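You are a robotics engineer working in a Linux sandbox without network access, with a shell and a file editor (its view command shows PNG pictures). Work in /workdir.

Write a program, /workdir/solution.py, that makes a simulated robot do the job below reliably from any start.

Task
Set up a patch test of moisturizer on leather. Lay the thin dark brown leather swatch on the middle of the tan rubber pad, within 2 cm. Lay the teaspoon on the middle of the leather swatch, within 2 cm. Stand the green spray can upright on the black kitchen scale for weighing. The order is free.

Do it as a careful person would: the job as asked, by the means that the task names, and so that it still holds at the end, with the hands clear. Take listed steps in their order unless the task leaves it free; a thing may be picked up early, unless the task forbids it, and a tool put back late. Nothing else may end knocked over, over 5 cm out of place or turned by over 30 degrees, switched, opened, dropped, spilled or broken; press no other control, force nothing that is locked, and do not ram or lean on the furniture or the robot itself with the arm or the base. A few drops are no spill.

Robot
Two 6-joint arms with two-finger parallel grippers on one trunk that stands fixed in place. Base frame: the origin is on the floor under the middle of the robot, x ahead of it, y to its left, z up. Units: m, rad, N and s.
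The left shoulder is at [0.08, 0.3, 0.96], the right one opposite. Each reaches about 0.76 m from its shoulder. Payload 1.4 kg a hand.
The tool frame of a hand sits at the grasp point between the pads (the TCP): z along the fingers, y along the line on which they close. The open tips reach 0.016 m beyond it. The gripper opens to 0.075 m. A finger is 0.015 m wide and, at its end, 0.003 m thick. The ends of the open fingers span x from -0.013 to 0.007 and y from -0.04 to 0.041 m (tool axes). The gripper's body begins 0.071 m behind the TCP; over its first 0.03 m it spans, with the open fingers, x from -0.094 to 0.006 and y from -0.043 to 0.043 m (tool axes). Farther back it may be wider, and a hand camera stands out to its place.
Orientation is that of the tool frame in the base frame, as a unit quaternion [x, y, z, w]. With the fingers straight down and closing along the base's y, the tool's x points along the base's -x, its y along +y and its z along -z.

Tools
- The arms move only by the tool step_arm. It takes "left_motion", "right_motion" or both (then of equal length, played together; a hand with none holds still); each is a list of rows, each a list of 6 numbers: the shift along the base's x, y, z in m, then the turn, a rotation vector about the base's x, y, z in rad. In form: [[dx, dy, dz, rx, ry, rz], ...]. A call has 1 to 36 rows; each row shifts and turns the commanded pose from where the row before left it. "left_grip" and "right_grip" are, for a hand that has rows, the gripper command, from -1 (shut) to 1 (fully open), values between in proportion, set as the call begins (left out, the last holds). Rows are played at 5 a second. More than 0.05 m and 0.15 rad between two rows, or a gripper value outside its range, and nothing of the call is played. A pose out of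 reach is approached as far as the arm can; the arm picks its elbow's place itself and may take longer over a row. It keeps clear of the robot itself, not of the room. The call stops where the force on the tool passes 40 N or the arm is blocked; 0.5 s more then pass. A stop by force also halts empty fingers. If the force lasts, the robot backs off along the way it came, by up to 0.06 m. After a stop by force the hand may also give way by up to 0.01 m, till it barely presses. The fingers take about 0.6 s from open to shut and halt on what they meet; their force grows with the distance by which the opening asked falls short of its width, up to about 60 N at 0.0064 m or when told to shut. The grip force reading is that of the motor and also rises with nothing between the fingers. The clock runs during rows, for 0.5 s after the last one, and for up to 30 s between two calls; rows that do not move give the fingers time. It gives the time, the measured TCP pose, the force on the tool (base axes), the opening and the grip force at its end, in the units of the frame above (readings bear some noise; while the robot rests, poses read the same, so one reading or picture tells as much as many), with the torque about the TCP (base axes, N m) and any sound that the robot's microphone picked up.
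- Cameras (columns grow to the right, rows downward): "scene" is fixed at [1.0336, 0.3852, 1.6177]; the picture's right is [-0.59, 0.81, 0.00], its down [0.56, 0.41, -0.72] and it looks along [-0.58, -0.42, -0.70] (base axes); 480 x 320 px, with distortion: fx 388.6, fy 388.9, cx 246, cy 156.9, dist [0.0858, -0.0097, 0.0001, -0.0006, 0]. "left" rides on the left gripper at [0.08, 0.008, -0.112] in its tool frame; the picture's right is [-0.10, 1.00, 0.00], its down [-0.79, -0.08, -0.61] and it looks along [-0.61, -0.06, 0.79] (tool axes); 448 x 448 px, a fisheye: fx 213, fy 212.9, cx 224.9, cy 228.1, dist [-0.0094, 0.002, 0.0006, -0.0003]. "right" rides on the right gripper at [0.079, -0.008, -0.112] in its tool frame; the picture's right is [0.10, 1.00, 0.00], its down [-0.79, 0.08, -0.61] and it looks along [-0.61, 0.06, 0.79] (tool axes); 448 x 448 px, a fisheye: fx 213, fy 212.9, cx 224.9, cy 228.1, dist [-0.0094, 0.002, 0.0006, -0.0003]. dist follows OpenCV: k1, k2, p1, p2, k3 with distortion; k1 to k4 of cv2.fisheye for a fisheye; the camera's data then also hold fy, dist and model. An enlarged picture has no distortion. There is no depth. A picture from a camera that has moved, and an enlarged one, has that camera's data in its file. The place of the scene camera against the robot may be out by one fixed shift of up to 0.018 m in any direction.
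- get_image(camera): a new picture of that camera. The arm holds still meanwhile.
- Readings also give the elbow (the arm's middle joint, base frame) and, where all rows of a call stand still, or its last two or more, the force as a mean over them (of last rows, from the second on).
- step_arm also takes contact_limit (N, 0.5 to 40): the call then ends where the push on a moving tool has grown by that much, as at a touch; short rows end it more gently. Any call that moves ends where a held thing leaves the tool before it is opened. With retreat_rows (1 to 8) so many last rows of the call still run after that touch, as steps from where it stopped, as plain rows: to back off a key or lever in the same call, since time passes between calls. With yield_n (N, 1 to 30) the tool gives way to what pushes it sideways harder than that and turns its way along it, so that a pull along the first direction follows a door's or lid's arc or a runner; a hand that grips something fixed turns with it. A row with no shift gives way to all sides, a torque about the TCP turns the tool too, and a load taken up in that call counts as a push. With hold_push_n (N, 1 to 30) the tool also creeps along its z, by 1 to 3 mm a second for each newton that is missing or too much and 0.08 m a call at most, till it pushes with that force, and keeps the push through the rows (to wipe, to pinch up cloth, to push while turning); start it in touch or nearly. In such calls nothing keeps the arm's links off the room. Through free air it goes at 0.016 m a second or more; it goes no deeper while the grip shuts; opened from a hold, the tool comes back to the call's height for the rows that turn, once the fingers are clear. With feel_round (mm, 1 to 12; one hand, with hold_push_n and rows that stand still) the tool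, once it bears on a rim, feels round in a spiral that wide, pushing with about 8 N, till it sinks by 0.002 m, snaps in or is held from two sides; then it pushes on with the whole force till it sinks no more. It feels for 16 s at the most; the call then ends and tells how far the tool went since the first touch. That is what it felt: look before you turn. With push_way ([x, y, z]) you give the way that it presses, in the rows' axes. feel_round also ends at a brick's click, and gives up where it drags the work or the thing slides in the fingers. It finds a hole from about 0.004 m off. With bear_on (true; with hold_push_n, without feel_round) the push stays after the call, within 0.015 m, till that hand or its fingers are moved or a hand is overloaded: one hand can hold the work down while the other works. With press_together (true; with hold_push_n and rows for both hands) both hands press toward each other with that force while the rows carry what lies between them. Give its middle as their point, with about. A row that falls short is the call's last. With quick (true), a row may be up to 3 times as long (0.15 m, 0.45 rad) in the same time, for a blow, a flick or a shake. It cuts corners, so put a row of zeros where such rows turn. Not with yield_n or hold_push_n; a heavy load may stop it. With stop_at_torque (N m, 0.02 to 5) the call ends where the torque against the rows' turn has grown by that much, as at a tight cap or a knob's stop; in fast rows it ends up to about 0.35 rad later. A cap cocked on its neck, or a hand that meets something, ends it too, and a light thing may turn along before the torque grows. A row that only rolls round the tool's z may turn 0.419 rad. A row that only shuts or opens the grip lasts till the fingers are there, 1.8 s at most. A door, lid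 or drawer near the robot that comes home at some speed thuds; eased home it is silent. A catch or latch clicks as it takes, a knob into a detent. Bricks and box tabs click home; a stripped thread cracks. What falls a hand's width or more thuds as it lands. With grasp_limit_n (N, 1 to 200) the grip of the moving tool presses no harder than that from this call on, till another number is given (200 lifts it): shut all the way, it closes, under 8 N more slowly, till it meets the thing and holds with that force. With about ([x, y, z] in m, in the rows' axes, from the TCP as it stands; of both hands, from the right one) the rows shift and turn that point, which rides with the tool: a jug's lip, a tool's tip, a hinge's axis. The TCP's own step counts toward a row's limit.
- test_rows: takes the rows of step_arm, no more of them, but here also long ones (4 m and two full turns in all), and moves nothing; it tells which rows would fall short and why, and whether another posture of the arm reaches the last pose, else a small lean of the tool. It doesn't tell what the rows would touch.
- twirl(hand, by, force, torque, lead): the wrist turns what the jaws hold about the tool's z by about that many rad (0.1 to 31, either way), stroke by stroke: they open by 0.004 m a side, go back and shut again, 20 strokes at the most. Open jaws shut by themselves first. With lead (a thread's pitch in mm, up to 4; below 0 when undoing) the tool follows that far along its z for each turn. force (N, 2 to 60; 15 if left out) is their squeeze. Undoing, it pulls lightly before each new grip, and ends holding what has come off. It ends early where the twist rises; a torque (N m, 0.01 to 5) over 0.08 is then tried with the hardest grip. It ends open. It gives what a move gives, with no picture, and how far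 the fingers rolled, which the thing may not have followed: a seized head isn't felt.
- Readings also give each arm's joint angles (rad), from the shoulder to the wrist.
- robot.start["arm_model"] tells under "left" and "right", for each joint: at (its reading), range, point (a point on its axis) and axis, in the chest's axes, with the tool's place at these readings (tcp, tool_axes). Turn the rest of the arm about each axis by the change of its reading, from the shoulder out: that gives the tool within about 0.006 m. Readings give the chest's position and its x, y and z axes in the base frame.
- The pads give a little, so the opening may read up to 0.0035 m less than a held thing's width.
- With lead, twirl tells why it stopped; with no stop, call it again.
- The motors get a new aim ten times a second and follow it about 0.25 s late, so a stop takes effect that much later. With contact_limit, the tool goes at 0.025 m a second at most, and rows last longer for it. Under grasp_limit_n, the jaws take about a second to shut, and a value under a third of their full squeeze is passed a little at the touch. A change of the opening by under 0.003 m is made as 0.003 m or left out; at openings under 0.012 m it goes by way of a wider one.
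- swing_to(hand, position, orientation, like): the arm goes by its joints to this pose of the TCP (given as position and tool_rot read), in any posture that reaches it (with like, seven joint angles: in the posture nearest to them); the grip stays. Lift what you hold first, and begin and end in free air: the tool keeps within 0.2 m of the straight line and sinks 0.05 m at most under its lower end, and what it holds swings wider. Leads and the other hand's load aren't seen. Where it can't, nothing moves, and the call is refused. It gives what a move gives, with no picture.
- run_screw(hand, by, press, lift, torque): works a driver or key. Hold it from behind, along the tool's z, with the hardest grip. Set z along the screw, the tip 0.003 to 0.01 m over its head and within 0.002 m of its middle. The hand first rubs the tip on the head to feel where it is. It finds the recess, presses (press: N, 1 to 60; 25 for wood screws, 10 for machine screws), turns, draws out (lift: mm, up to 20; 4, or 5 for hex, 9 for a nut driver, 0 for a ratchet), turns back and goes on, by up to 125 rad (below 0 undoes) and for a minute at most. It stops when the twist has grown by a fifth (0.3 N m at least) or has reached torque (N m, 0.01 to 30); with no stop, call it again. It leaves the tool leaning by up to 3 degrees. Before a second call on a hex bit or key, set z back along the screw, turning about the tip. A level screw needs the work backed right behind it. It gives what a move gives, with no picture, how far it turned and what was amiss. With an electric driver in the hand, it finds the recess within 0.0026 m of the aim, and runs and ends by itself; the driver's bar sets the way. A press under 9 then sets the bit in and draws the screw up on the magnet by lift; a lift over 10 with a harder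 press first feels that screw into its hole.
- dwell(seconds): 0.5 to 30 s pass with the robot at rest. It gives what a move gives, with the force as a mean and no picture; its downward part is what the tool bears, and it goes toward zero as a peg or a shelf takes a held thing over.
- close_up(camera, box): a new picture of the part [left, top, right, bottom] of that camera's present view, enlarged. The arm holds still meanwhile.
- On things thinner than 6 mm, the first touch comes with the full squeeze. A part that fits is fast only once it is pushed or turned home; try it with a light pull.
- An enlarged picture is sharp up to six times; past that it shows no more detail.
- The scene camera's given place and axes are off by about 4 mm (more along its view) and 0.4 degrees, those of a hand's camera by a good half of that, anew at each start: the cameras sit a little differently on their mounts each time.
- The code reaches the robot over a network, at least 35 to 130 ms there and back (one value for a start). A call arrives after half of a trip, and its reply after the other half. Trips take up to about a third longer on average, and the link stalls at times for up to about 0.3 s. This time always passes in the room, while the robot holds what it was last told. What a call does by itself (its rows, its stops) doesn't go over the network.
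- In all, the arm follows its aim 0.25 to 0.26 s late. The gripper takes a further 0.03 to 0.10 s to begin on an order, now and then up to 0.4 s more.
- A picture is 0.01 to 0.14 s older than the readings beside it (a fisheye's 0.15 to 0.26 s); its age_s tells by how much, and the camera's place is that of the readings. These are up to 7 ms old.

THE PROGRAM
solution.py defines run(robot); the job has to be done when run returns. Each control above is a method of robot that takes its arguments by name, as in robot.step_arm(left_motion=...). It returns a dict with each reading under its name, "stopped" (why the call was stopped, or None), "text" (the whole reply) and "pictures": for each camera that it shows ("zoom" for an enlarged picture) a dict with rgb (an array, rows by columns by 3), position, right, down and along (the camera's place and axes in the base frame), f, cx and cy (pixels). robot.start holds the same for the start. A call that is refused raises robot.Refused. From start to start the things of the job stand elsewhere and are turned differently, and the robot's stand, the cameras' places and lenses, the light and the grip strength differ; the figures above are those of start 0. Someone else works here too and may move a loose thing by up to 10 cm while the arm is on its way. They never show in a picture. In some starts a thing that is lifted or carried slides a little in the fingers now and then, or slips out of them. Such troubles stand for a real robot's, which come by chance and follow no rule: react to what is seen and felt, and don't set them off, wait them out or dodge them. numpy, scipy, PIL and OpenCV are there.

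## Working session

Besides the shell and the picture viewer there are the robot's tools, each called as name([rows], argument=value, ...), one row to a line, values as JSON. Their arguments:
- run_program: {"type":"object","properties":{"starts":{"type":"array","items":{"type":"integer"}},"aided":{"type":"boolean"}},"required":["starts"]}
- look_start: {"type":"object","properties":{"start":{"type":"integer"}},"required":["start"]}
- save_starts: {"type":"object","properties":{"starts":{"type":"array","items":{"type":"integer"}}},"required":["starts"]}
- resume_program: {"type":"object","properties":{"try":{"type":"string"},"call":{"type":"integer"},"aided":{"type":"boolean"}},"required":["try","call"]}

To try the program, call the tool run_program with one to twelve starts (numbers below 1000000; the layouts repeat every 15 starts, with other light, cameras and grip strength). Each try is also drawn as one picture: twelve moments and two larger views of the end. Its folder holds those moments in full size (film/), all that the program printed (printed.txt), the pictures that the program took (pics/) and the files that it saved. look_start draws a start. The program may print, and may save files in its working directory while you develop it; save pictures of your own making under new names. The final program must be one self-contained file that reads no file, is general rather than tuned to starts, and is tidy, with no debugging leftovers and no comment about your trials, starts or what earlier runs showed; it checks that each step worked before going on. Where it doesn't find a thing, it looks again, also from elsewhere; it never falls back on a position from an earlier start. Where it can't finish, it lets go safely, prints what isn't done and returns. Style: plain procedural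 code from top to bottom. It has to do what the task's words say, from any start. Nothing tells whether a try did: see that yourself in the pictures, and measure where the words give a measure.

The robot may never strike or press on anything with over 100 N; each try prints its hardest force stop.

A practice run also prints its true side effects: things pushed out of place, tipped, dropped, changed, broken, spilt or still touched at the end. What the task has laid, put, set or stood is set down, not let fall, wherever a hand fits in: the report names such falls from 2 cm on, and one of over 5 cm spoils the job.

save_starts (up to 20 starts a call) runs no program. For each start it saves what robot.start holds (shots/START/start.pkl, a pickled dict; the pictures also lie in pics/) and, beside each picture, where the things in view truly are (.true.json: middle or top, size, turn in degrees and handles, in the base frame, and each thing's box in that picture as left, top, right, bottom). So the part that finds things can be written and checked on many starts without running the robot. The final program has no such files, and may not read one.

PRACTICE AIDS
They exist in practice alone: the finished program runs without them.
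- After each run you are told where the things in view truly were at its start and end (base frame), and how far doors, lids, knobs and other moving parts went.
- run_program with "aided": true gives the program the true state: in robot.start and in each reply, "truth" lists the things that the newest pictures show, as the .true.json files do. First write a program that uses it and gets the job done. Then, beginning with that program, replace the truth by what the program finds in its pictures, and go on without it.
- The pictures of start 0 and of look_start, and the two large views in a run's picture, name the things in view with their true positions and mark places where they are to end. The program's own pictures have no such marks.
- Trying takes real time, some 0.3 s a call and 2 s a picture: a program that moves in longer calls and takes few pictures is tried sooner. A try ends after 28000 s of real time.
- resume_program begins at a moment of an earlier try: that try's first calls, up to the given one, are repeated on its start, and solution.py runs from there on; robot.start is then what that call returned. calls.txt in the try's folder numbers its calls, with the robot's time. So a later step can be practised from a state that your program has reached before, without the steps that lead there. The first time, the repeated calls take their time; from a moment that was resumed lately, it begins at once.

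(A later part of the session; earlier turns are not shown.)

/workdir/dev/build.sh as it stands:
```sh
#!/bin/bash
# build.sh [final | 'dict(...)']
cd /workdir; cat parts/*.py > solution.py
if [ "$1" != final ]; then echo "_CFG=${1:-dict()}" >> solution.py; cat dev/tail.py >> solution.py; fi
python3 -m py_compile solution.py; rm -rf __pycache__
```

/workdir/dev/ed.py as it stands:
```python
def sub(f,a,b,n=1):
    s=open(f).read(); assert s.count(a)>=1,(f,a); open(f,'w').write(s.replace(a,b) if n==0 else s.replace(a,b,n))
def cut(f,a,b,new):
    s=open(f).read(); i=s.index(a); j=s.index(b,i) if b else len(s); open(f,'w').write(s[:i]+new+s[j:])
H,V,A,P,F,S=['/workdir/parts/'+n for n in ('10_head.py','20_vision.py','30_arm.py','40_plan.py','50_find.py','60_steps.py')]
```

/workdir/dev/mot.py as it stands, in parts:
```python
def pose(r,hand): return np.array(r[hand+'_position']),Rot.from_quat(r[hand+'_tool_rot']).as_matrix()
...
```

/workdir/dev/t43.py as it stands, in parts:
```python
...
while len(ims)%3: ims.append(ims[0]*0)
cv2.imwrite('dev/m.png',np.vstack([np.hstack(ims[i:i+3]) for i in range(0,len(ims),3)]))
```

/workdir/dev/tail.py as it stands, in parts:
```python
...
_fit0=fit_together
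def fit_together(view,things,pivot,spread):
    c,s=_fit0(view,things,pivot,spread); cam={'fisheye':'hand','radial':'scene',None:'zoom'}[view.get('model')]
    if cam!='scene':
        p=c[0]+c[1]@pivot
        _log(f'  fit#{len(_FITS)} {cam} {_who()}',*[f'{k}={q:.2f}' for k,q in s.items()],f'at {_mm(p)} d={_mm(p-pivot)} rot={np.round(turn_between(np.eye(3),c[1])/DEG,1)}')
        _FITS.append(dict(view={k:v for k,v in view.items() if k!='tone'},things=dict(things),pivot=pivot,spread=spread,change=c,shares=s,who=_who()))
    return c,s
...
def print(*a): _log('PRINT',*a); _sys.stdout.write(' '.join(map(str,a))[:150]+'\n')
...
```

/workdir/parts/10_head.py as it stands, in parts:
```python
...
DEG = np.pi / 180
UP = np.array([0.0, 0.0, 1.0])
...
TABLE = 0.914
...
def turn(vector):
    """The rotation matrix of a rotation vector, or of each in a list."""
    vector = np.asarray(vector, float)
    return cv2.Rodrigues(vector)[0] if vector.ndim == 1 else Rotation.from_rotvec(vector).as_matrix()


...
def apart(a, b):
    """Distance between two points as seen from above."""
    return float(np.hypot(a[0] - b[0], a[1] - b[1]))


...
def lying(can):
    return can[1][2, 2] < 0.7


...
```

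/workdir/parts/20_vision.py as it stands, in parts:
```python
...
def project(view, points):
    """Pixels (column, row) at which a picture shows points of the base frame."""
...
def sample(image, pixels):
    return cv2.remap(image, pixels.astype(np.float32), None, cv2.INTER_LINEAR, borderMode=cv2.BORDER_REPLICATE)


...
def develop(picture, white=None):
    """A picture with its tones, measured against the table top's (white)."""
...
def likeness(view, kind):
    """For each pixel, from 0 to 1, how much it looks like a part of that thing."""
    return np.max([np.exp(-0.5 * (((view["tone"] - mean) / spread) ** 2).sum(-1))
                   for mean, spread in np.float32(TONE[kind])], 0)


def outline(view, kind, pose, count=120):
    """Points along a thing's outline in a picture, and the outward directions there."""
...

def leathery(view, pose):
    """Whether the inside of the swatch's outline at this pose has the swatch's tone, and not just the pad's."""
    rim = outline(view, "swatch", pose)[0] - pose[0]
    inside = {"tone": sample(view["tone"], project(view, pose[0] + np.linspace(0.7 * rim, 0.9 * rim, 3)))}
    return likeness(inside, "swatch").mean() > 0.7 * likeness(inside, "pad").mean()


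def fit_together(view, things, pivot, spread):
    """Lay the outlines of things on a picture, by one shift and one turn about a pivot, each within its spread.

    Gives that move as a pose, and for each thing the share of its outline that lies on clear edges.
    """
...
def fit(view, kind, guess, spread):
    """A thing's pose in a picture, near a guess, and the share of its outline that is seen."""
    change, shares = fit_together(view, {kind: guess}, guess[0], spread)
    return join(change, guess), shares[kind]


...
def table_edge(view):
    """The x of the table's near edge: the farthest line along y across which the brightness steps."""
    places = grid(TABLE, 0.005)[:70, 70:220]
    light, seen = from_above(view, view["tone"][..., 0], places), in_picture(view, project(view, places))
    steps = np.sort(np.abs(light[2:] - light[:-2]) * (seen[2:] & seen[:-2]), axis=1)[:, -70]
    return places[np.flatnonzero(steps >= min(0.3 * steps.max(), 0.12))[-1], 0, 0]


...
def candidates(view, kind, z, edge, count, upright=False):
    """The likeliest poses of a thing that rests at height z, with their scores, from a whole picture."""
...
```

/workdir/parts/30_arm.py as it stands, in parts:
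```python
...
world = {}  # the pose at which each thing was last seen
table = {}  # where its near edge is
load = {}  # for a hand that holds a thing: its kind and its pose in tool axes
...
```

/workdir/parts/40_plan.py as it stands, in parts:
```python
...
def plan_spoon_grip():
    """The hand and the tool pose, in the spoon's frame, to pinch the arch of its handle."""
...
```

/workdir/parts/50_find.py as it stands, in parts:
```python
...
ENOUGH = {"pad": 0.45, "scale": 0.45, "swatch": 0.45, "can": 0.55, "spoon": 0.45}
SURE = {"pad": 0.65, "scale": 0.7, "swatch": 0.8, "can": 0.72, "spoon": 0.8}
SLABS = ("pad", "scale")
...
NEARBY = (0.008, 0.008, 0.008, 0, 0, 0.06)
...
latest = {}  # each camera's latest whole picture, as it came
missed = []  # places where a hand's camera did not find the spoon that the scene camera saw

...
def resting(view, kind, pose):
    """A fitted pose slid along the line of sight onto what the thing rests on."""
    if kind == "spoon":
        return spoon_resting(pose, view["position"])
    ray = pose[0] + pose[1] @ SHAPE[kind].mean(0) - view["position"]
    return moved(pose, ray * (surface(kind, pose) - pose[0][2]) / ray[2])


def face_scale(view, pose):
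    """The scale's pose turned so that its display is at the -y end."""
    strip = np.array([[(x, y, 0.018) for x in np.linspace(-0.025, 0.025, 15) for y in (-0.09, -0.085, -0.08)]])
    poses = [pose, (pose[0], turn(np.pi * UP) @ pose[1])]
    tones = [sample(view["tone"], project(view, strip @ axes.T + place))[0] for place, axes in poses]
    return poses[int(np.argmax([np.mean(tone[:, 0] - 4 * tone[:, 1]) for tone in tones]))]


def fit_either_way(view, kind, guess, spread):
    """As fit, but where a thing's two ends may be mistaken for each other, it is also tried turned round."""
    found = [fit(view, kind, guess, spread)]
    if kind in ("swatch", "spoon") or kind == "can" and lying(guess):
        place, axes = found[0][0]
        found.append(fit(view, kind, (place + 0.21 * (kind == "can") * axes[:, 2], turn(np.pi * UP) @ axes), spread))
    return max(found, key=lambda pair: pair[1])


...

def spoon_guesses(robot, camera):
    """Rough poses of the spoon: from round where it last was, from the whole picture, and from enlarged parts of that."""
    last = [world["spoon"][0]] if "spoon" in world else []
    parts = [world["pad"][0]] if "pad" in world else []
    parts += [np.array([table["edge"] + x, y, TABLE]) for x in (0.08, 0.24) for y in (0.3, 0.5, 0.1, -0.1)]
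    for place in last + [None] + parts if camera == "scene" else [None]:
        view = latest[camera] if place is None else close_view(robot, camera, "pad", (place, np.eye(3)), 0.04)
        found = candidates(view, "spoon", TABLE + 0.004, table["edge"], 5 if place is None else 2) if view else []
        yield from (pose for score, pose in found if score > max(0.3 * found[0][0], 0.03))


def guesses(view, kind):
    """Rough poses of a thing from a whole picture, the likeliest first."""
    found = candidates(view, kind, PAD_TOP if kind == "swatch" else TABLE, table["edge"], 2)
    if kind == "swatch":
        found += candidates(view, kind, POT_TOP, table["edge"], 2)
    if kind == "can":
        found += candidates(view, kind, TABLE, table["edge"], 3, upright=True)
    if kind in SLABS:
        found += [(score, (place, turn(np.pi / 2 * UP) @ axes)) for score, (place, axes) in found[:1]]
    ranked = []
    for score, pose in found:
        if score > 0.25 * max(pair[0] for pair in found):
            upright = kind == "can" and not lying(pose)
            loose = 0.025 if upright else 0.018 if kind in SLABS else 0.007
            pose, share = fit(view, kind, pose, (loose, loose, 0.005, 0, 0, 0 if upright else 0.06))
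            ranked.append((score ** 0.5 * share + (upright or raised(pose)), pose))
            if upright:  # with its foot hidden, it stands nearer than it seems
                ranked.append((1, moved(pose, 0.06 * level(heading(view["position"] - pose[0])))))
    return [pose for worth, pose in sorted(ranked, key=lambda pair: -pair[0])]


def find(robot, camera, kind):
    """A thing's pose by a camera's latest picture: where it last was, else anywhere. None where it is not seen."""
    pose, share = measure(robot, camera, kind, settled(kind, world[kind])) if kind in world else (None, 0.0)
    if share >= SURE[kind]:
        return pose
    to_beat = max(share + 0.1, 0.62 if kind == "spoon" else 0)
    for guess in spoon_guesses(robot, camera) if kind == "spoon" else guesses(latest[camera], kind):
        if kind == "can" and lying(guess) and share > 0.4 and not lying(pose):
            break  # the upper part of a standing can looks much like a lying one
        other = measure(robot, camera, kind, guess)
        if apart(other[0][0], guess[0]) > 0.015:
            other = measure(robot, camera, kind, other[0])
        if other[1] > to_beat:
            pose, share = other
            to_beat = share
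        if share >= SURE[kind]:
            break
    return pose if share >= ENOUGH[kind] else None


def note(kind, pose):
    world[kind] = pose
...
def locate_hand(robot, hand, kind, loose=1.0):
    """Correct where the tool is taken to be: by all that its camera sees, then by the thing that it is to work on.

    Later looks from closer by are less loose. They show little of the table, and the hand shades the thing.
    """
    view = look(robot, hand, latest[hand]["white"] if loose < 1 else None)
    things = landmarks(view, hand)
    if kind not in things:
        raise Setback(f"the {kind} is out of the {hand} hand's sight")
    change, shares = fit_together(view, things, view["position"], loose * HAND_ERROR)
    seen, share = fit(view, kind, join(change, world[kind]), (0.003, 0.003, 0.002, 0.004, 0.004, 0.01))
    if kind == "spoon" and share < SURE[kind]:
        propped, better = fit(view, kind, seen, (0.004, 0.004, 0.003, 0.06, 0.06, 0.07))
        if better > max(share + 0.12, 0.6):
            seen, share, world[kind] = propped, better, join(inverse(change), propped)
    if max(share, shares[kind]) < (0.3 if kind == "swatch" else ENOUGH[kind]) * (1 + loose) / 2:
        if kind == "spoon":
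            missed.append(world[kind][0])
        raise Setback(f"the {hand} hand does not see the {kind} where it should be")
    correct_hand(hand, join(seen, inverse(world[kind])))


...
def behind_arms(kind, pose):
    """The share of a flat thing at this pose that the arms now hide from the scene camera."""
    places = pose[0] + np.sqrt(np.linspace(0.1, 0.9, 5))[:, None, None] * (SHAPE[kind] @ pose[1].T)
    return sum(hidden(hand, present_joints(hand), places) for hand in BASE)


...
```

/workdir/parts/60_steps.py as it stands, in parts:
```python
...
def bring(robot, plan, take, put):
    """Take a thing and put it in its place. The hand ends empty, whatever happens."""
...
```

```bash
cd /workdir && cat > dev/t45.py <<'E'
import sys,glob,pickle
for f in sorted(glob.glob('/workdir/parts/*.py')): exec(open(f).read())
R=pickle.load(open('dev/swset.pkl','rb'))
def contrast(view,pose):
    rim=outline(view,'swatch',pose)[0]-pose[0]
    a,b=(sample(view['tone'],project(view,pose[0]+np.linspace(x*rim,y*rim,4))).reshape(4,20,6,3).mean((0,2)) for x,y in((0.93,0.98),(1.02,1.07)))
    return np.linalg.norm((a-b)*[1,3,3],axis=1)
def ratio(view,pose):
    rim = outline(view, "swatch", pose)[0] - pose[0]
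    inside = {"tone": sample(view["tone"], project(view, pose[0] + np.linspace(0.7 * rim, 0.9 * rim, 3)))}
    return likeness(inside, "swatch").mean()/likeness(inside, "pad").mean()
O=[]
for d,i,t,v,p,s in R:
    V=develop(v,v['white']); O.append((d,i,t,s,ratio(V,p),contrast(V,p)))
pickle.dump(O,open('dev/swO.pkl','wb'))
for t in('pot','conf','pad','last','false'):
    S=[o for o in O if o[2]==t and (t!='false' or o[4]>0.7)]; q=[0,2,10,50,90,98,100]
    print(t,len(S),sum(o[2]==t for o in O)); print('  share',np.percentile([o[3] for o in S],q).round(2)); print('  ratio',np.percentile([o[4] for o in S],q).round(2))
    for th in(0.15,0.25,0.35): print('  c',th,np.percentile([(np.clip(o[5]/th,0,1)**2).mean() for o in S],q).round(2))
E
python3 dev/t45.py
```

```text
pot 101 101
  share [0.82 0.84 0.94 0.99 1.   1.   1.  ]
  ratio [  1.34   2.49   4.88  43.81  77.73 110.22 164.51]
  c 0.15 [0.96 1.   1.   1.   1.   1.   1.  ]
  c 0.25 [0.96 1.   1.   1.   1.   1.   1.  ]
  c 0.35 [0.94 0.98 1.   1.   1.   1.   1.  ]
conf 285 285
  share [0.71 0.81 0.88 0.98 1.   1.   1.  ]
  ratio [  1.12   1.83   3.87  41.24  71.13  95.76 119.09]
  c 0.15 [0.88 0.93 0.97 1.   1.   1.   1.  ]
  c 0.25 [0.86 0.91 0.95 1.   1.   1.   1.  ]
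  c 0.35 [0.83 0.9  0.95 1.   1.   1.   1.  ]
pad 96 96
  share [0.31 0.49 0.85 0.93 0.99 1.   1.  ]
  ratio [  0.31   1.57   3.03  23.19  58.67  79.56 106.81]
  c 0.15 [0.58 0.74 1.   1.   1.   1.   1.  ]
  c 0.25 [0.53 0.69 1.   1.   1.   1.   1.  ]
  c 0.35 [0.51 0.62 0.94 1.   1.   1.   1.  ]
last 94 94
  share [0.83 0.84 0.88 0.93 1.   1.   1.  ]
  ratio [  0.86   1.84   3.35  28.86  63.91  99.23 128.32]
  c 0.15 [0.98 1.   1.   1.   1.   1.   1.  ]
  c 0.25 [0.96 0.97 1.   1.   1.   1.   1.  ]
  c 0.35 [0.93 0.94 0.98 1.   1.   1.   1.  ]
false 232 368
  share [0.35 0.37 0.45 0.58 0.69 0.74 0.79]
  ratio [0.7  0.73 0.77 1.13 2.15 4.23 4.97]
  c 0.15 [0.6  0.66 0.74 0.84 0.92 0.96 0.98]
  c 0.25 [0.44 0.53 0.63 0.74 0.86 0.89 0.91]
  c 0.35 [0.35 0.45 0.55 0.67 0.8  0.84 0.85]
```

```bash
cd /workdir && python3 - <<'E'
import sys; sys.path.insert(0,'dev')
from ed import *
cut(V,'def leathery(','def fit_together(','''def leathery(view, pose):
    """From 0 to 1: how far the swatch's outline at this pose parts the leather's tone from another."""
    rim = outline(view, "swatch", pose)[0] - pose[0]
    inside, inner, outer = (sample(view["tone"], project(view, pose[0] + np.linspace(near * rim, far * rim, 4)))
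                            for near, far in [(0.7, 0.9), (0.9, 0.97), (1.03, 1.1)])
    steps = np.linalg.norm((inner - outer).reshape(4, 20, -1, 3).mean((0, 2)) * [1, 3, 3], axis=1)
    leather, rubber = (likeness({"tone": inside}, kind).mean() for kind in ("swatch", "pad"))
    return np.mean(np.minimum(steps / 0.35, 1) ** 2) * (leather > 0.6 * rubber)


''')
cut(F,'def fit_either_way(','def spoon_guesses(','''def fits_both_ways(view, kind, guess, spread):
    """A list of fits: one from the guess, and where a thing's two ends may be mistaken for each other, one turned round."""
    found = [fit(view, kind, guess, spread)]
    if kind in ("swatch", "spoon") or kind == "can" and lying(guess):
        place, axes = found[0][0]
        found.append(fit(view, kind, (place + 0.21 * (kind == "can") * axes[:, 2], turn(np.pi * UP) @ axes), spread))
    return found


def times_missed(spoon):
    """How often the spoon could not be taken at about this pose."""
    return sum(apart(spoon[0], place) < 0.02 and spoon[1][:, 0] @ axes[:, 0] > 0.9 for place, axes in missed)


def measure(robot, camera, kind, guess):
    """A resting thing's pose from a close view near the guess, and the share of its outline seen."""
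    view = close_view(robot, camera, kind, guess)
    if view is None:
        return guess, 0.0
    spread, found = NEARBY if camera == "scene" else (0.006, 0.006, 0.001, 0, 0, 0.06), []
    if kind == "spoon":
        guess, spread = resting(view, kind, guess), np.add(spread, (0, 0, 0, 0.12, 0.12, 0))
    for fitted, share in fits_both_ways(view, kind, guess, spread):
        pose = resting(view, kind, fitted)
        if kind == "swatch":
            share *= leathery(view, fitted)
        if kind == "spoon":
            share -= 0.2 * min(times_missed(pose), 2)
        if kind == "scale":
            pose = face_scale(view, pose)
        if kind == "scale" and camera == "scene":
            share = min(share, 1 - behind_arms(kind, pose))  # the grippers are as black as the scale
        found.append((pose, share))
    return max(found, key=lambda pair: pair[1])


''')
sub(F,"missed = []  # places where a hand's camera did not find the spoon that the scene camera saw","missed = []  # poses at which the spoon seemed to lie, but could not be taken")
sub(F,"missed.append(world[kind][0])","missed.append(world[kind])")
E
rm -rf dev/__pycache__
cat > dev/t46.py <<'E'
# swatch on the pad without a prior: whole picture for guesses, the pad's enlarged picture for measuring
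import os; os.environ['OMP_NUM_THREADS']='1'; os.environ['OPENBLAS_NUM_THREADS']='1'
import sys,glob,pickle,json
for f in sorted(glob.glob('/workdir/parts/*.py')): exec(open(f).read())
cv2.setNumThreads(1)
from multiprocessing import Pool
def pic(f):
    j=json.load(open(f)); j.update({k:np.array(j[k]) for k in('position','right','down','along')}); j['rgb']=cv2.imread(f[:-4]+'png')[...,::-1].copy(); return j
def close_view(robot,camera,kind,pose,margin=0): return Z
def one(d):
    global Z
    js=sorted(glob.glob(d+'/pics/*.json')); js=[j for j in js if 'true' not in j]; out=[]
    sc=[i for i,j in enumerate(js[:-1]) if 'scene' in j and 'zoom' in js[i+1]]
    for i in sorted(set(sc[-2:])):
        v=develop(pic(js[i])); Z=develop(pic(js[i+1]),v['white']); latest['scene']=v; world.clear(); table['edge']=table_edge(v)
        p=find(None,'scene','pad')
        if p is None: continue
        world['pad']=p; world['pot']=(np.array([2,2,TABLE]),np.eye(3))
        s=find(None,'scene','swatch')
        out.append((d[5:],js[i][-14:-11],None if s is None else (round(apart(s[0],p[0])*1e3),round(measure(None,'scene','swatch',s)[1],2))))
    return out
if __name__=='__main__':
    ds={d.split('start')[1]:d[:-5] for d in sorted(glob.glob('runs/*/pics'))}
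    with Pool() as P: R=sum(P.map(one,list(ds.values())+['runs/036_start532','runs/037_start532']),[])
    print(len(R),[r for r in R if r[2] is None or r[2][0]>14 or r[2][1]<0.8])
E
time python3 dev/t46.py
```

```text
38 [('036_start525', '170', (2, np.float64(0.77))), ('036_start26', '153', (2, np.float64(0.79))), ('035_start521', '006', None), ('035_start536', '006', None), ('037_start532', '194', (11, np.float64(0.6)))]
real	1m24.909s
user	2m20.450s
sys	0m8.145s
```

```bash
cd /workdir && cat > dev/t47.py <<'E'
exec(open('dev/t46.py').read().split("def one")[0])
ims=[]
for f in ('runs/037_start532/pics/194_scene.json','runs/036_start26/pics/153_scene.json','runs/036_start525/pics/170_scene.json'):
    v=develop(pic(f)); e=table_edge(v); c=candidates(v,'pad',TABLE,e,1)[0][1][0]; u=project(v,c).astype(int)
    s=np.s_[max(u[1]-40,0):max(u[1]-40,0)+80,max(u[0]-55,0):max(u[0]-55,0)+110]
    a,b=likeness(v,'swatch'),likeness(v,'pad')
    row=[v['rgb'][s][...,::-1]]+[np.repeat((np.clip(x,0,1)*255).astype(np.uint8)[s][...,None],3,2) for x in (a,b,a*a/(a+b+1e-6))]
    ims.append(np.hstack([cv2.resize(r,(275,200),interpolation=cv2.INTER_NEAREST) for r in row]))
cv2.imwrite('dev/m.png',np.vstack(ims))
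E
python3 dev/t47.py
```

```text
(no output)
```

View /workdir/dev/m.png

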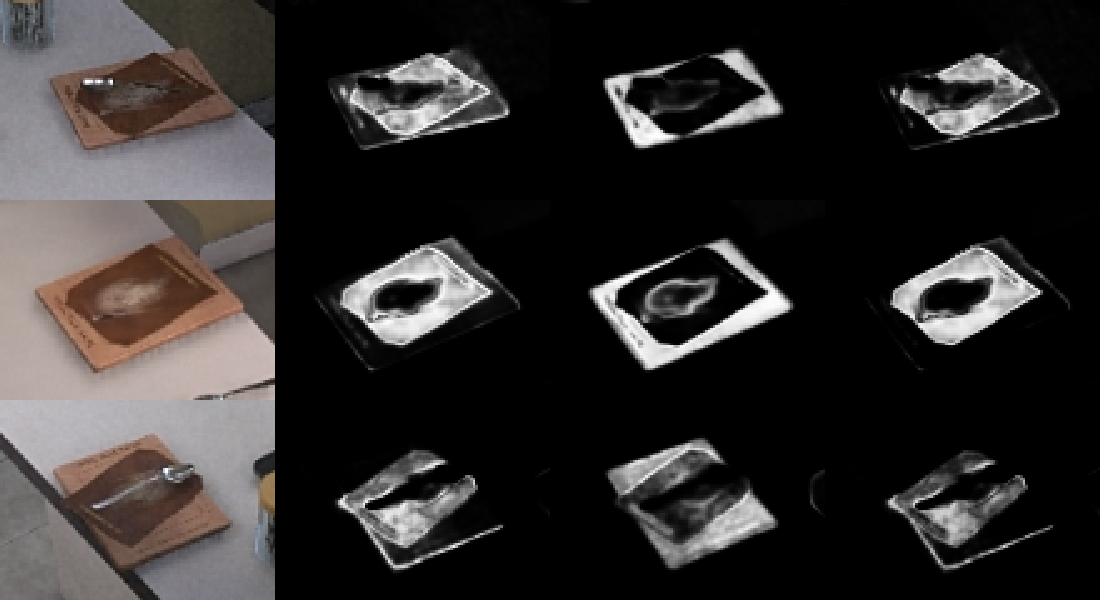

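```bash
cd /workdir && python3 - <<'E'
import sys; sys.path.insert(0,'dev')
from ed import *
sub(F,'''    if kind in SLABS:
        found += [(score, (place, turn(np.pi / 2 * UP) @ axes)) for score, (place, axes) in found[:1]]
''','''    else:
        score, (place, axes) = found[0]
        angles = (90,) if kind in SLABS else (30, 60, 90, 120, 150)
        found += [(score, (place, turn(angle * DEG * UP) @ axes)) for angle in angles]
''')
sub(F,'''    return pose if share >= ENOUGH[kind] else None


def note''','''    doubted = kind == "spoon" and camera == "scene" and missed
    return pose if share >= (SURE if doubted else ENOUGH)[kind] else None


def note''')
sub(S,'''    if kind == "spoon":
        bring(robot, plan_spoon_grip(), take_spoon, lay_spoon)
''','''    if kind == "spoon":
        try:
            plan = plan_spoon_grip()
        except Setback:
            missed.append(world["spoon"])
            raise
        bring(robot, plan, take_spoon, lay_spoon)
''')
E
rm -rf dev/__pycache__; time python3 dev/t46.py; dev/build.sh "dict(pot=(0.594,-0.253))"
```

```text
38 [('036_start525', '170', (2, np.float64(0.77))), ('036_start26', '153', (2, np.float64(0.79))), ('035_start521', '006', None), ('035_start536', '006', None)]
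real	1m27.274s
user	2m30.365s
sys	0m8.921s
```

resume_program(try="036_start532", call=207, aided=true)

```text
start 532: the program ran to its end; ended at 484 s after 118 calls; force stops 0; side effects: none; picture: runs/040_start532/film.png
truly, at the start (base frame, m): dry leather swatch middle [0.61, -0.27, 1.01], turned -90.0 degrees; silicone swatch pad middle [0.549, -0.07, 0.92], turned 80.0 degrees; teaspoon middle [0.561, 0.15, 0.921], turned 0.0 degrees; aloe moisturizer spray middle [0.612, -0.43, 1.009], turned 142.0 degrees; kitchen scale pan top [0.83, -0.186, 0.932], turned 0.0 degrees; cotton bud pot middle [0.61, -0.27, 0.961], turned -90.0 degrees; aloe spray collar middle [0.612, -0.43, 1.111], turned to 0.0 degrees (shut 0.0, open 35.0); aloe spray button middle [0.612, -0.43, 1.126], slid to -0.0 (shut 0.0, open 0.004); kitchen scale middle [0.83, -0.204, 0.923], turned 0.0 degrees
truly, at the end (base frame, m): dry leather swatch middle [0.549, -0.067, 0.927], turned -81.0 degrees; silicone swatch pad middle [0.549, -0.07, 0.92], turned 80.0 degrees; teaspoon middle [0.552, -0.077, 0.935], turned -30.0 degrees; aloe moisturizer spray middle [0.792, -0.185, 1.027], turned 159.0 degrees; kitchen scale pan top [0.83, -0.186, 0.932], turned 0.0 degrees; cotton bud pot middle [0.61, -0.27, 0.962], turned -90.0 degrees
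truly, parts that move: aloe spray collar turns from 0 (shut) to 35 (open) degrees: 0 at the start, 0 to 0 on the way, 0 at the end; aloe spray button slides from 0 (shut) to 4 (open) mm: -0 at the start, -0 to -0 on the way, -0 at the end
the left hand does not see the spoon where it should be
```

```bash
cd /workdir && dev/build.sh "dict(drop=['spoon'],when=(0.2,1))"; df -h /workdir | tail -1
```

```text
/dev/vda        252G  6.7G   75G   9% /
```

run_program(starts=[600,601,602,603,604,605,606,607,608,609], aided=true)

```text
start 600: the program ran to its end; ended at 204 s after 159 calls; force stops 0; side effects: none; picture: runs/041_start600/film.png
truly, at the start (base frame, m): dry leather swatch middle [0.61, -0.07, 1.01], turned -90.0 degrees; silicone swatch pad middle [0.522, 0.104, 0.92], turned 172.0 degrees; teaspoon middle [0.616, 0.264, 0.921], turned 0.0 degrees; aloe moisturizer spray middle [0.666, -0.235, 1.009], turned 87.0 degrees; kitchen scale pan top [0.744, -0.032, 0.932], turned 0.0 degrees; cotton bud pot middle [0.61, -0.07, 0.961], turned -90.0 degrees; aloe spray collar middle [0.666, -0.235, 1.111], turned to 0.0 degrees (shut 0.0, open 35.0); aloe spray button middle [0.666, -0.235, 1.126], slid to -0.0 (shut 0.0, open 0.004); kitchen scale middle [0.744, -0.05, 0.923], turned 0.0 degrees; kitchen scale tare button middle [0.799, -0.136, 0.933], slid to -0.0 (shut 0.0, open 0.002)
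truly, at the end (base frame, m): dry leather swatch middle [0.523, 0.105, 0.927], turned -68.0 degrees; silicone swatch pad middle [0.521, 0.104, 0.92], turned 172.0 degrees; teaspoon middle [0.529, 0.101, 0.935], turned -11.0 degrees; aloe moisturizer spray middle [0.731, -0.048, 1.027], turned 131.0 degrees; kitchen scale pan top [0.744, -0.032, 0.932], turned 0.0 degrees; cotton bud pot middle [0.61, -0.07, 0.962], turned -90.0 degrees
truly, parts that move: aloe spray collar turns from 0 (shut) to 35 (open) degrees: 0 at the start, 0 to 0 on the way, 0 at the end; aloe spray button slides from 0 (shut) to 4 (open) mm: -0 at the start, -0 to -0 on the way, -0 at the end; kitchen scale tare button slides from 0 (shut) to 2 (open) mm: -0 at the start, -0 to -0 on the way, -0 at the end
the spoon has slipped out of the left hand

start 601: the program ran to its end; ended at 326 s after 267 calls; force stops 0; side effects: none; picture: runs/041_start601/film.png
truly, at the start (base frame, m): dry leather swatch middle [0.61, -0.17, 1.01], turned -90.0 degrees; silicone swatch pad middle [0.549, 0.004, 0.92], turned -38.0 degrees; teaspoon middle [0.533, 0.32, 0.921], turned 0.0 degrees; aloe moisturizer spray middle [0.683, -0.366, 1.009], turned 10.0 degrees; kitchen scale pan top [0.782, -0.132, 0.932], turned 0.0 degrees; cotton bud pot middle [0.61, -0.17, 0.961], turned -90.0 degrees; aloe spray collar middle [0.683, -0.366, 1.111], turned to 0.0 degrees (shut 0.0, open 35.0); aloe spray button middle [0.683, -0.366, 1.126], slid to -0.0 (shut 0.0, open 0.004); kitchen scale middle [0.782, -0.15, 0.923], turned 0.0 degrees; envelope middle [0.845, 0.285, 0.914], its own corners [[0.755, 0.38, 0.914], [0.837, 0.154, 0.917], [0.935, 0.19, 0.917], [0.853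, 0.416, 0.914]], 100% lying open
truly, at the end (base frame, m): dry leather swatch middle [0.546, 0.0, 0.927], turned -65.0 degrees; silicone swatch pad middle [0.549, 0.004, 0.92], turned -38.0 degrees; teaspoon middle [0.548, -0.003, 0.935], turned -82.0 degrees; aloe moisturizer spray middle [0.766, -0.168, 1.027], turned 50.0 degrees; kitchen scale pan top [0.782, -0.132, 0.932], turned 0.0 degrees; cotton bud pot middle [0.61, -0.17, 0.962], turned -90.0 degrees
truly, parts that move: aloe spray collar turns from 0 (shut) to 35 (open) degrees: 0 at the start, 0 to 0 on the way, 0 at the end; aloe spray button slides from 0 (shut) to 4 (open) mm: -0 at the start, -0 to -0 on the way, -0 at the end; kitchen scale tare button slides from 0 (shut) to 2 (open) mm: -0 at the start, -0 to -0 on the way, -0 at the end
the spoon has slipped out of the left hand
the spoon has slipped out of the left hand
the spoon has slipped out of the left hand
the spoon has slipped out of the left hand
the left hand does not see the spoon where it should be

start 602: the program ran to its end; ended at 408 s after 311 calls; force stops 0; side effects: none; picture: runs/041_start602/film.png
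truly, at the start (base frame, m): dry leather swatch middle [0.46, -0.12, 1.01], turned -90.0 degrees; silicone swatch pad middle [0.466, 0.029, 0.92], turned 97.0 degrees; teaspoon middle [0.442, 0.189, 0.921], turned 0.0 degrees; aloe moisturizer spray middle [0.473, -0.283, 1.009], turned -141.0 degrees; kitchen scale pan top [0.68, -0.135, 0.932], turned 0.0 degrees; aloe spray collar middle [0.473, -0.283, 1.111], turned to 0.0 degrees (shut 0.0, open 35.0); aloe spray button middle [0.473, -0.283, 1.126], slid to -0.0 (shut 0.0, open 0.004); envelope middle [0.695, 0.335, 0.914], its own corners [[0.605, 0.43, 0.914], [0.687, 0.204, 0.917], [0.785, 0.24, 0.917], [0.703, 0.466, 0.914]], 100% lying open; cotton bud pot middle [0.46, -0.12, 0.961], turned -90.0 degrees
truly, at the end (base frame, m): dry leather swatch middle [0.468, 0.03, 0.927], turned -74.0 degrees; silicone swatch pad middle [0.466, 0.029, 0.92], turned 97.0 degrees; teaspoon middle [0.461, 0.031, 0.936], turned -9.0 degrees; aloe moisturizer spray middle [0.687, -0.136, 1.027], turned -129.0 degrees; kitchen scale pan top [0.68, -0.135, 0.932], turned 0.0 degrees; cotton bud pot middle [0.46, -0.12, 0.962], turned -90.0 degrees; envelope middle [0.695, 0.335, 0.914], its own corners [[0.605, 0.43, 0.914], [0.687, 0.204, 0.917], [0.785, 0.24, 0.917], [0.703, 0.466, 0.914]], 100% lying open; aloe spray collar middle [0.687, -0.136, 1.129], turned to 0.0 degrees (shut 0.0, open 35.0); aloe spray button middle [0.687, -0.136, 1.144], slid to -0.0 (shut 0.0, open 0.004); kitchen scale middle [0.68, -0.153, 0.923], turned 0.0 degrees
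truly, parts that move: aloe spray collar turns from 0 (shut) to 35 (open) degrees: 0 at the start, 0 to 0 on the way, 0 at the end; aloe spray button slides from 0 (shut) to 4 (open) mm: -0 at the start, -0 to -0 on the way, -0 at the end; kitchen scale tare button slides from 0 (shut) to 2 (open) mm: -0 at the start, -0 to -0 on the way, -0 at the end
the spoon has slipped out of the left hand
no way to take the spoon to the swatch

start 603: the program ran to its end; ended at 223 s after 194 calls; force stops 0; side effects: none; picture: runs/041_start603/film.png
truly, at the start (base frame, m): dry leather swatch middle [0.61, -0.07, 1.01], turned -90.0 degrees; silicone swatch pad middle [0.54, 0.117, 0.92], turned -82.0 degrees; teaspoon middle [0.561, 0.407, 0.921], turned 0.0 degrees; aloe moisturizer spray middle [0.561, -0.272, 1.009], turned 38.0 degrees; kitchen scale pan top [0.751, -0.032, 0.932], turned 0.0 degrees; aloe spray collar middle [0.561, -0.272, 1.111], turned to 0.0 degrees (shut 0.0, open 35.0); aloe spray button middle [0.561, -0.272, 1.126], slid to -0.0 (shut 0.0, open 0.004); cotton bud pot middle [0.61, -0.07, 0.961], turned -90.0 degrees
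truly, at the end (base frame, m): dry leather swatch middle [0.541, 0.115, 0.927], turned -81.0 degrees; silicone swatch pad middle [0.54, 0.117, 0.92], turned -82.0 degrees; teaspoon middle [0.543, 0.114, 0.935], turned -13.0 degrees; aloe moisturizer spray middle [0.74, -0.065, 1.027], turned 78.0 degrees; kitchen scale pan top [0.751, -0.032, 0.932], turned 0.0 degrees; cotton bud pot middle [0.61, -0.07, 0.962], turned -90.0 degrees
truly, parts that move: aloe spray collar turns from 0 (shut) to 35 (open) degrees: 0 at the start, 0 to 0 on the way, 0 at the end; aloe spray button slides from 0 (shut) to 4 (open) mm: -0 at the start, -0 to -0 on the way, -0 at the end; kitchen scale tare button slides from 0 (shut) to 2 (open) mm: -0 at the start, -0 to -0 on the way, -0 at the end
the left arm was stopped: test drop

start 604: the program ran to its end; ended at 281 s after 213 calls; force stops 0; side effects: none; picture: runs/041_start604/film.png
truly, at the start (base frame, m): dry leather swatch middle [0.46, -0.12, 1.01], turned -90.0 degrees; silicone swatch pad middle [0.429, 0.117, 0.92], turned -73.0 degrees; teaspoon middle [0.523, 0.321, 0.921], turned 0.0 degrees; aloe moisturizer spray middle [0.449, -0.313, 1.009], turned -124.0 degrees; kitchen scale pan top [0.68, -0.105, 0.932], turned 0.0 degrees; aloe spray collar middle [0.449, -0.313, 1.111], turned to 0.0 degrees (shut 0.0, open 35.0); aloe spray button middle [0.449, -0.313, 1.126], slid to -0.0 (shut 0.0, open 0.004); envelope middle [0.695, 0.335, 0.914], its own corners [[0.605, 0.43, 0.914], [0.687, 0.204, 0.917], [0.785, 0.24, 0.917], [0.703, 0.466, 0.914]], 100% lying open; cotton bud pot middle [0.46, -0.12, 0.961], turned -90.0 degrees
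truly, at the end (base frame, m): dry leather swatch middle [0.429, 0.117, 0.927], turned -93.0 degrees; silicone swatch pad middle [0.429, 0.115, 0.92], turned -74.0 degrees; teaspoon middle [0.424, 0.115, 0.936], turned -1.0 degrees; aloe moisturizer spray middle [0.688, -0.104, 1.027], turned -96.0 degrees; kitchen scale pan top [0.68, -0.105, 0.932], turned 0.0 degrees; cotton bud pot middle [0.46, -0.12, 0.962], turned -90.0 degrees; envelope middle [0.695, 0.335, 0.914], its own corners [[0.605, 0.43, 0.914], [0.687, 0.204, 0.917], [0.785, 0.24, 0.917], [0.703, 0.466, 0.914]], 100% lying open
truly, parts that move: aloe spray collar turns from 0 (shut) to 35 (open) degrees: 0 at the start, 0 to 0 on the way, 0 at the end; aloe spray button slides from 0 (shut) to 4 (open) mm: -0 at the start, -0 to -0 on the way, -0 at the end; kitchen scale tare button slides from 0 (shut) to 2 (open) mm: -0 at the start, -0 to -0 on the way, -0 at the end
the spoon has slipped out of the left hand
the spoon has slipped out of the left hand

start 605: the program ran to its end; ended at 289 s after 229 calls; force stops 0; side effects: none; picture: runs/041_start605/film.png
truly, at the start (base frame, m): dry leather swatch middle [0.46, -0.12, 1.01], turned -90.0 degrees; silicone swatch pad middle [0.384, 0.105, 0.92], turned -99.0 degrees; teaspoon middle [0.438, 0.38, 0.921], turned 0.0 degrees; aloe moisturizer spray middle [0.522, -0.343, 1.009], turned -174.0 degrees; kitchen scale pan top [0.646, -0.082, 0.932], turned 0.0 degrees; aloe spray collar middle [0.522, -0.343, 1.111], turned to 0.0 degrees (shut 0.0, open 35.0); aloe spray button middle [0.522, -0.343, 1.126], slid to -0.0 (shut 0.0, open 0.004); envelope middle [0.695, 0.335, 0.914], its own corners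 [[0.605, 0.43, 0.914], [0.687, 0.204, 0.917], [0.785, 0.24, 0.917], [0.703, 0.466, 0.914]], 100% lying open; cotton bud pot middle [0.46, -0.12, 0.961], turned -90.0 degrees
truly, at the end (base frame, m): dry leather swatch middle [0.384, 0.11, 0.927], turned -94.0 degrees; silicone swatch pad middle [0.384, 0.105, 0.92], turned -99.0 degrees; teaspoon middle [0.381, 0.111, 0.936], turned -25.0 degrees; aloe moisturizer spray middle [0.652, -0.083, 1.027], turned -135.0 degrees; kitchen scale pan top [0.646, -0.082, 0.932], turned 0.0 degrees; cotton bud pot middle [0.46, -0.12, 0.962], turned -90.0 degrees; envelope middle [0.695, 0.335, 0.914], its own corners [[0.605, 0.43, 0.914], [0.687, 0.204, 0.917], [0.785, 0.24, 0.917], [0.703, 0.466, 0.914]], 100% lying open; aloe spray collar middle [0.652, -0.083, 1.129], turned to 0.0 degrees (shut 0.0, open 35.0); aloe spray button middle [0.652, -0.083, 1.144], slid to -0.0 (shut 0.0, open 0.004)
truly, parts that move: aloe spray collar turns from 0 (shut) to 35 (open) degrees: 0 at the start, 0 to 0 on the way, 0 at the end; aloe spray button slides from 0 (shut) to 4 (open) mm: -0 at the start, -0 to -0 on the way, -0 at the end; kitchen scale tare button slides from 0 (shut) to 2 (open) mm: -0 at the start, -0 to -0 on the way, -0 at the end
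the spoon has slipped out of the left hand

start 606: the program ran to its end; ended at 297 s after 262 calls; force stops 0; side effects: none; picture: runs/041_start606/film.png
truly, at the start (base frame, m): dry leather swatch middle [0.46, -0.12, 1.01], turned -90.0 degrees; silicone swatch pad middle [0.438, 0.092, 0.92], turned 22.0 degrees; teaspoon middle [0.449, 0.321, 0.921], turned 0.0 degrees; aloe moisturizer spray middle [0.462, -0.291, 1.009], turned 63.0 degrees; kitchen scale pan top [0.714, -0.082, 0.932], turned 0.0 degrees; aloe spray collar middle [0.462, -0.291, 1.111], turned to 0.0 degrees (shut 0.0, open 35.0); aloe spray button middle [0.462, -0.291, 1.126], slid to -0.0 (shut 0.0, open 0.004); cotton bud pot middle [0.46, -0.12, 0.961], turned -90.0 degrees
truly, at the end (base frame, m): dry leather swatch middle [0.437, 0.096, 0.927], turned -84.0 degrees; silicone swatch pad middle [0.438, 0.092, 0.92], turned 22.0 degrees; teaspoon middle [0.438, 0.095, 0.935], turned 5.0 degrees; aloe moisturizer spray middle [0.72, -0.087, 1.027], turned 81.0 degrees; kitchen scale pan top [0.714, -0.082, 0.932], turned 0.0 degrees; cotton bud pot middle [0.46, -0.12, 0.962], turned -90.0 degrees
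truly, parts that move: aloe spray collar turns from 0 (shut) to 35 (open) degrees: 0 at the start, 0 to 0 on the way, 0 at the end; aloe spray button slides from 0 (shut) to 4 (open) mm: -0 at the start, -0 to -0 on the way, -0 at the end; kitchen scale tare button slides from 0 (shut) to 2 (open) mm: -0 at the start, -0 to -0 on the way, -0 at the end
the left hand does not see the spoon where it should be
the spoon has slipped out of the left hand
the left arm was stopped: test drop

start 607: the program ran to its end; ended at 238 s after 188 calls; force stops 0; side effects: none; picture: runs/041_start607/film.png
truly, at the start (base frame, m): dry leather swatch middle [0.61, -0.27, 1.01], turned -90.0 degrees; silicone swatch pad middle [0.549, -0.07, 0.92], turned 80.0 degrees; teaspoon middle [0.561, 0.15, 0.921], turned 0.0 degrees; aloe moisturizer spray middle [0.612, -0.43, 1.009], turned 142.0 degrees; kitchen scale pan top [0.83, -0.186, 0.932], turned 0.0 degrees; cotton bud pot middle [0.61, -0.27, 0.961], turned -90.0 degrees; aloe spray collar middle [0.612, -0.43, 1.111], turned to 0.0 degrees (shut 0.0, open 35.0); aloe spray button middle [0.612, -0.43, 1.126], slid to -0.0 (shut 0.0, open 0.004); kitchen scale middle [0.83, -0.204, 0.923], turned 0.0 degrees
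truly, at the end (base frame, m): dry leather swatch middle [0.552, -0.066, 0.927], turned -91.0 degrees; silicone swatch pad middle [0.549, -0.07, 0.92], turned 80.0 degrees; teaspoon middle [0.561, -0.07, 0.935], turned 1.0 degrees; aloe moisturizer spray middle [0.793, -0.189, 1.027], turned 154.0 degrees; kitchen scale pan top [0.83, -0.186, 0.932], turned 0.0 degrees; cotton bud pot middle [0.61, -0.27, 0.962], turned -90.0 degrees
truly, parts that move: aloe spray collar turns from 0 (shut) to 35 (open) degrees: 0 at the start, 0 to 0 on the way, 0 at the end; aloe spray button slides from 0 (shut) to 4 (open) mm: -0 at the start, -0 to -0 on the way, -0 at the end; kitchen scale tare button slides from 0 (shut) to 2 (open) mm: -0 at the start, -0 to -0 on the way, -0 at the end
the spoon has slipped out of the left hand

start 608: the program ran to its end; ended at 362 s after 320 calls; force stops 0; side effects: none; picture: runs/041_start608/film.png
truly, at the start (base frame, m): dry leather swatch middle [0.61, -0.17, 1.01], turned -90.0 degrees; silicone swatch pad middle [0.558, 0.035, 0.92], turned 111.0 degrees; teaspoon middle [0.609, 0.298, 0.921], turned 0.0 degrees; aloe moisturizer spray middle [0.57, -0.382, 1.009], turned 98.0 degrees; kitchen scale pan top [0.83, -0.163, 0.932], turned 0.0 degrees; cotton bud pot middle [0.61, -0.17, 0.961], turned -90.0 degrees; aloe spray collar middle [0.57, -0.382, 1.111], turned to 0.0 degrees (shut 0.0, open 35.0); aloe spray button middle [0.57, -0.382, 1.126], slid to -0.0 (shut 0.0, open 0.004); envelope middle [0.845, 0.285, 0.914], its own corners [[0.755, 0.38, 0.914], [0.837, 0.154, 0.917], [0.935, 0.19, 0.917], [0.853, 0.416, 0.914]], 100% lying open
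truly, at the end (base frame, m): dry leather swatch middle [0.559, 0.037, 0.927], turned -68.0 degrees; silicone swatch pad middle [0.56, 0.032, 0.92], turned 109.0 degrees; teaspoon middle [0.572, 0.042, 0.935], turned 12.0 degrees; aloe moisturizer spray middle [0.793, -0.2, 1.027], turned 120.0 degrees; kitchen scale pan top [0.83, -0.163, 0.932], turned 0.0 degrees
truly, parts that move: aloe spray collar turns from 0 (shut) to 35 (open) degrees: 0 at the start, 0 to 0 on the way, 0 at the end; aloe spray button slides from 0 (shut) to 4 (open) mm: -0 at the start, -0 to -0 on the way, -0 at the end; kitchen scale tare button slides from 0 (shut) to 2 (open) mm: -0 at the start, -0 to -0 on the way, -0 at the end
the spoon has slipped out of the left hand
the left hand has missed the spoon
the left hand has missed the spoon

start 609: the program ran to its end; ended at 255 s after 235 calls; force stops 0; side effects: none; picture: runs/041_start609/film.png
truly, at the start (base frame, m): dry leather swatch middle [0.51, -0.07, 1.01], turned -90.0 degrees; silicone swatch pad middle [0.512, 0.235, 0.92], turned -67.0 degrees; teaspoon middle [0.44, 0.449, 0.921], turned 0.0 degrees; aloe moisturizer spray middle [0.569, -0.302, 1.009], turned -76.0 degrees; kitchen scale pan top [0.73, 0.011, 0.932], turned 0.0 degrees; aloe spray collar middle [0.569, -0.302, 1.111], turned to 0.0 degrees (shut 0.0, open 35.0); aloe spray button middle [0.569, -0.302, 1.126], slid to -0.0 (shut 0.0, open 0.004); cotton bud pot middle [0.51, -0.07, 0.961], turned -90.0 degrees
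truly, at the end (base frame, m): dry leather swatch middle [0.511, 0.239, 0.927], turned -68.0 degrees; silicone swatch pad middle [0.512, 0.235, 0.92], turned -67.0 degrees; teaspoon middle [0.513, 0.235, 0.935], turned 32.0 degrees; aloe moisturizer spray middle [0.727, -0.003, 1.027], turned -37.0 degrees; kitchen scale pan top [0.73, 0.011, 0.932], turned 0.0 degrees; cotton bud pot middle [0.51, -0.07, 0.962], turned -90.0 degrees
truly, parts that move: aloe spray collar turns from 0 (shut) to 35 (open) degrees: 0 at the start, 0 to 0 on the way, 0 at the end; aloe spray button slides from 0 (shut) to 4 (open) mm: -0 at the start, -0 to -0 on the way, -0 at the end; kitchen scale tare button slides from 0 (shut) to 2 (open) mm: -0 at the start, -0 to -0 on the way, -0 at the end
the left hand does not see the spoon where it should be
the spoon has slipped out of the left hand
```

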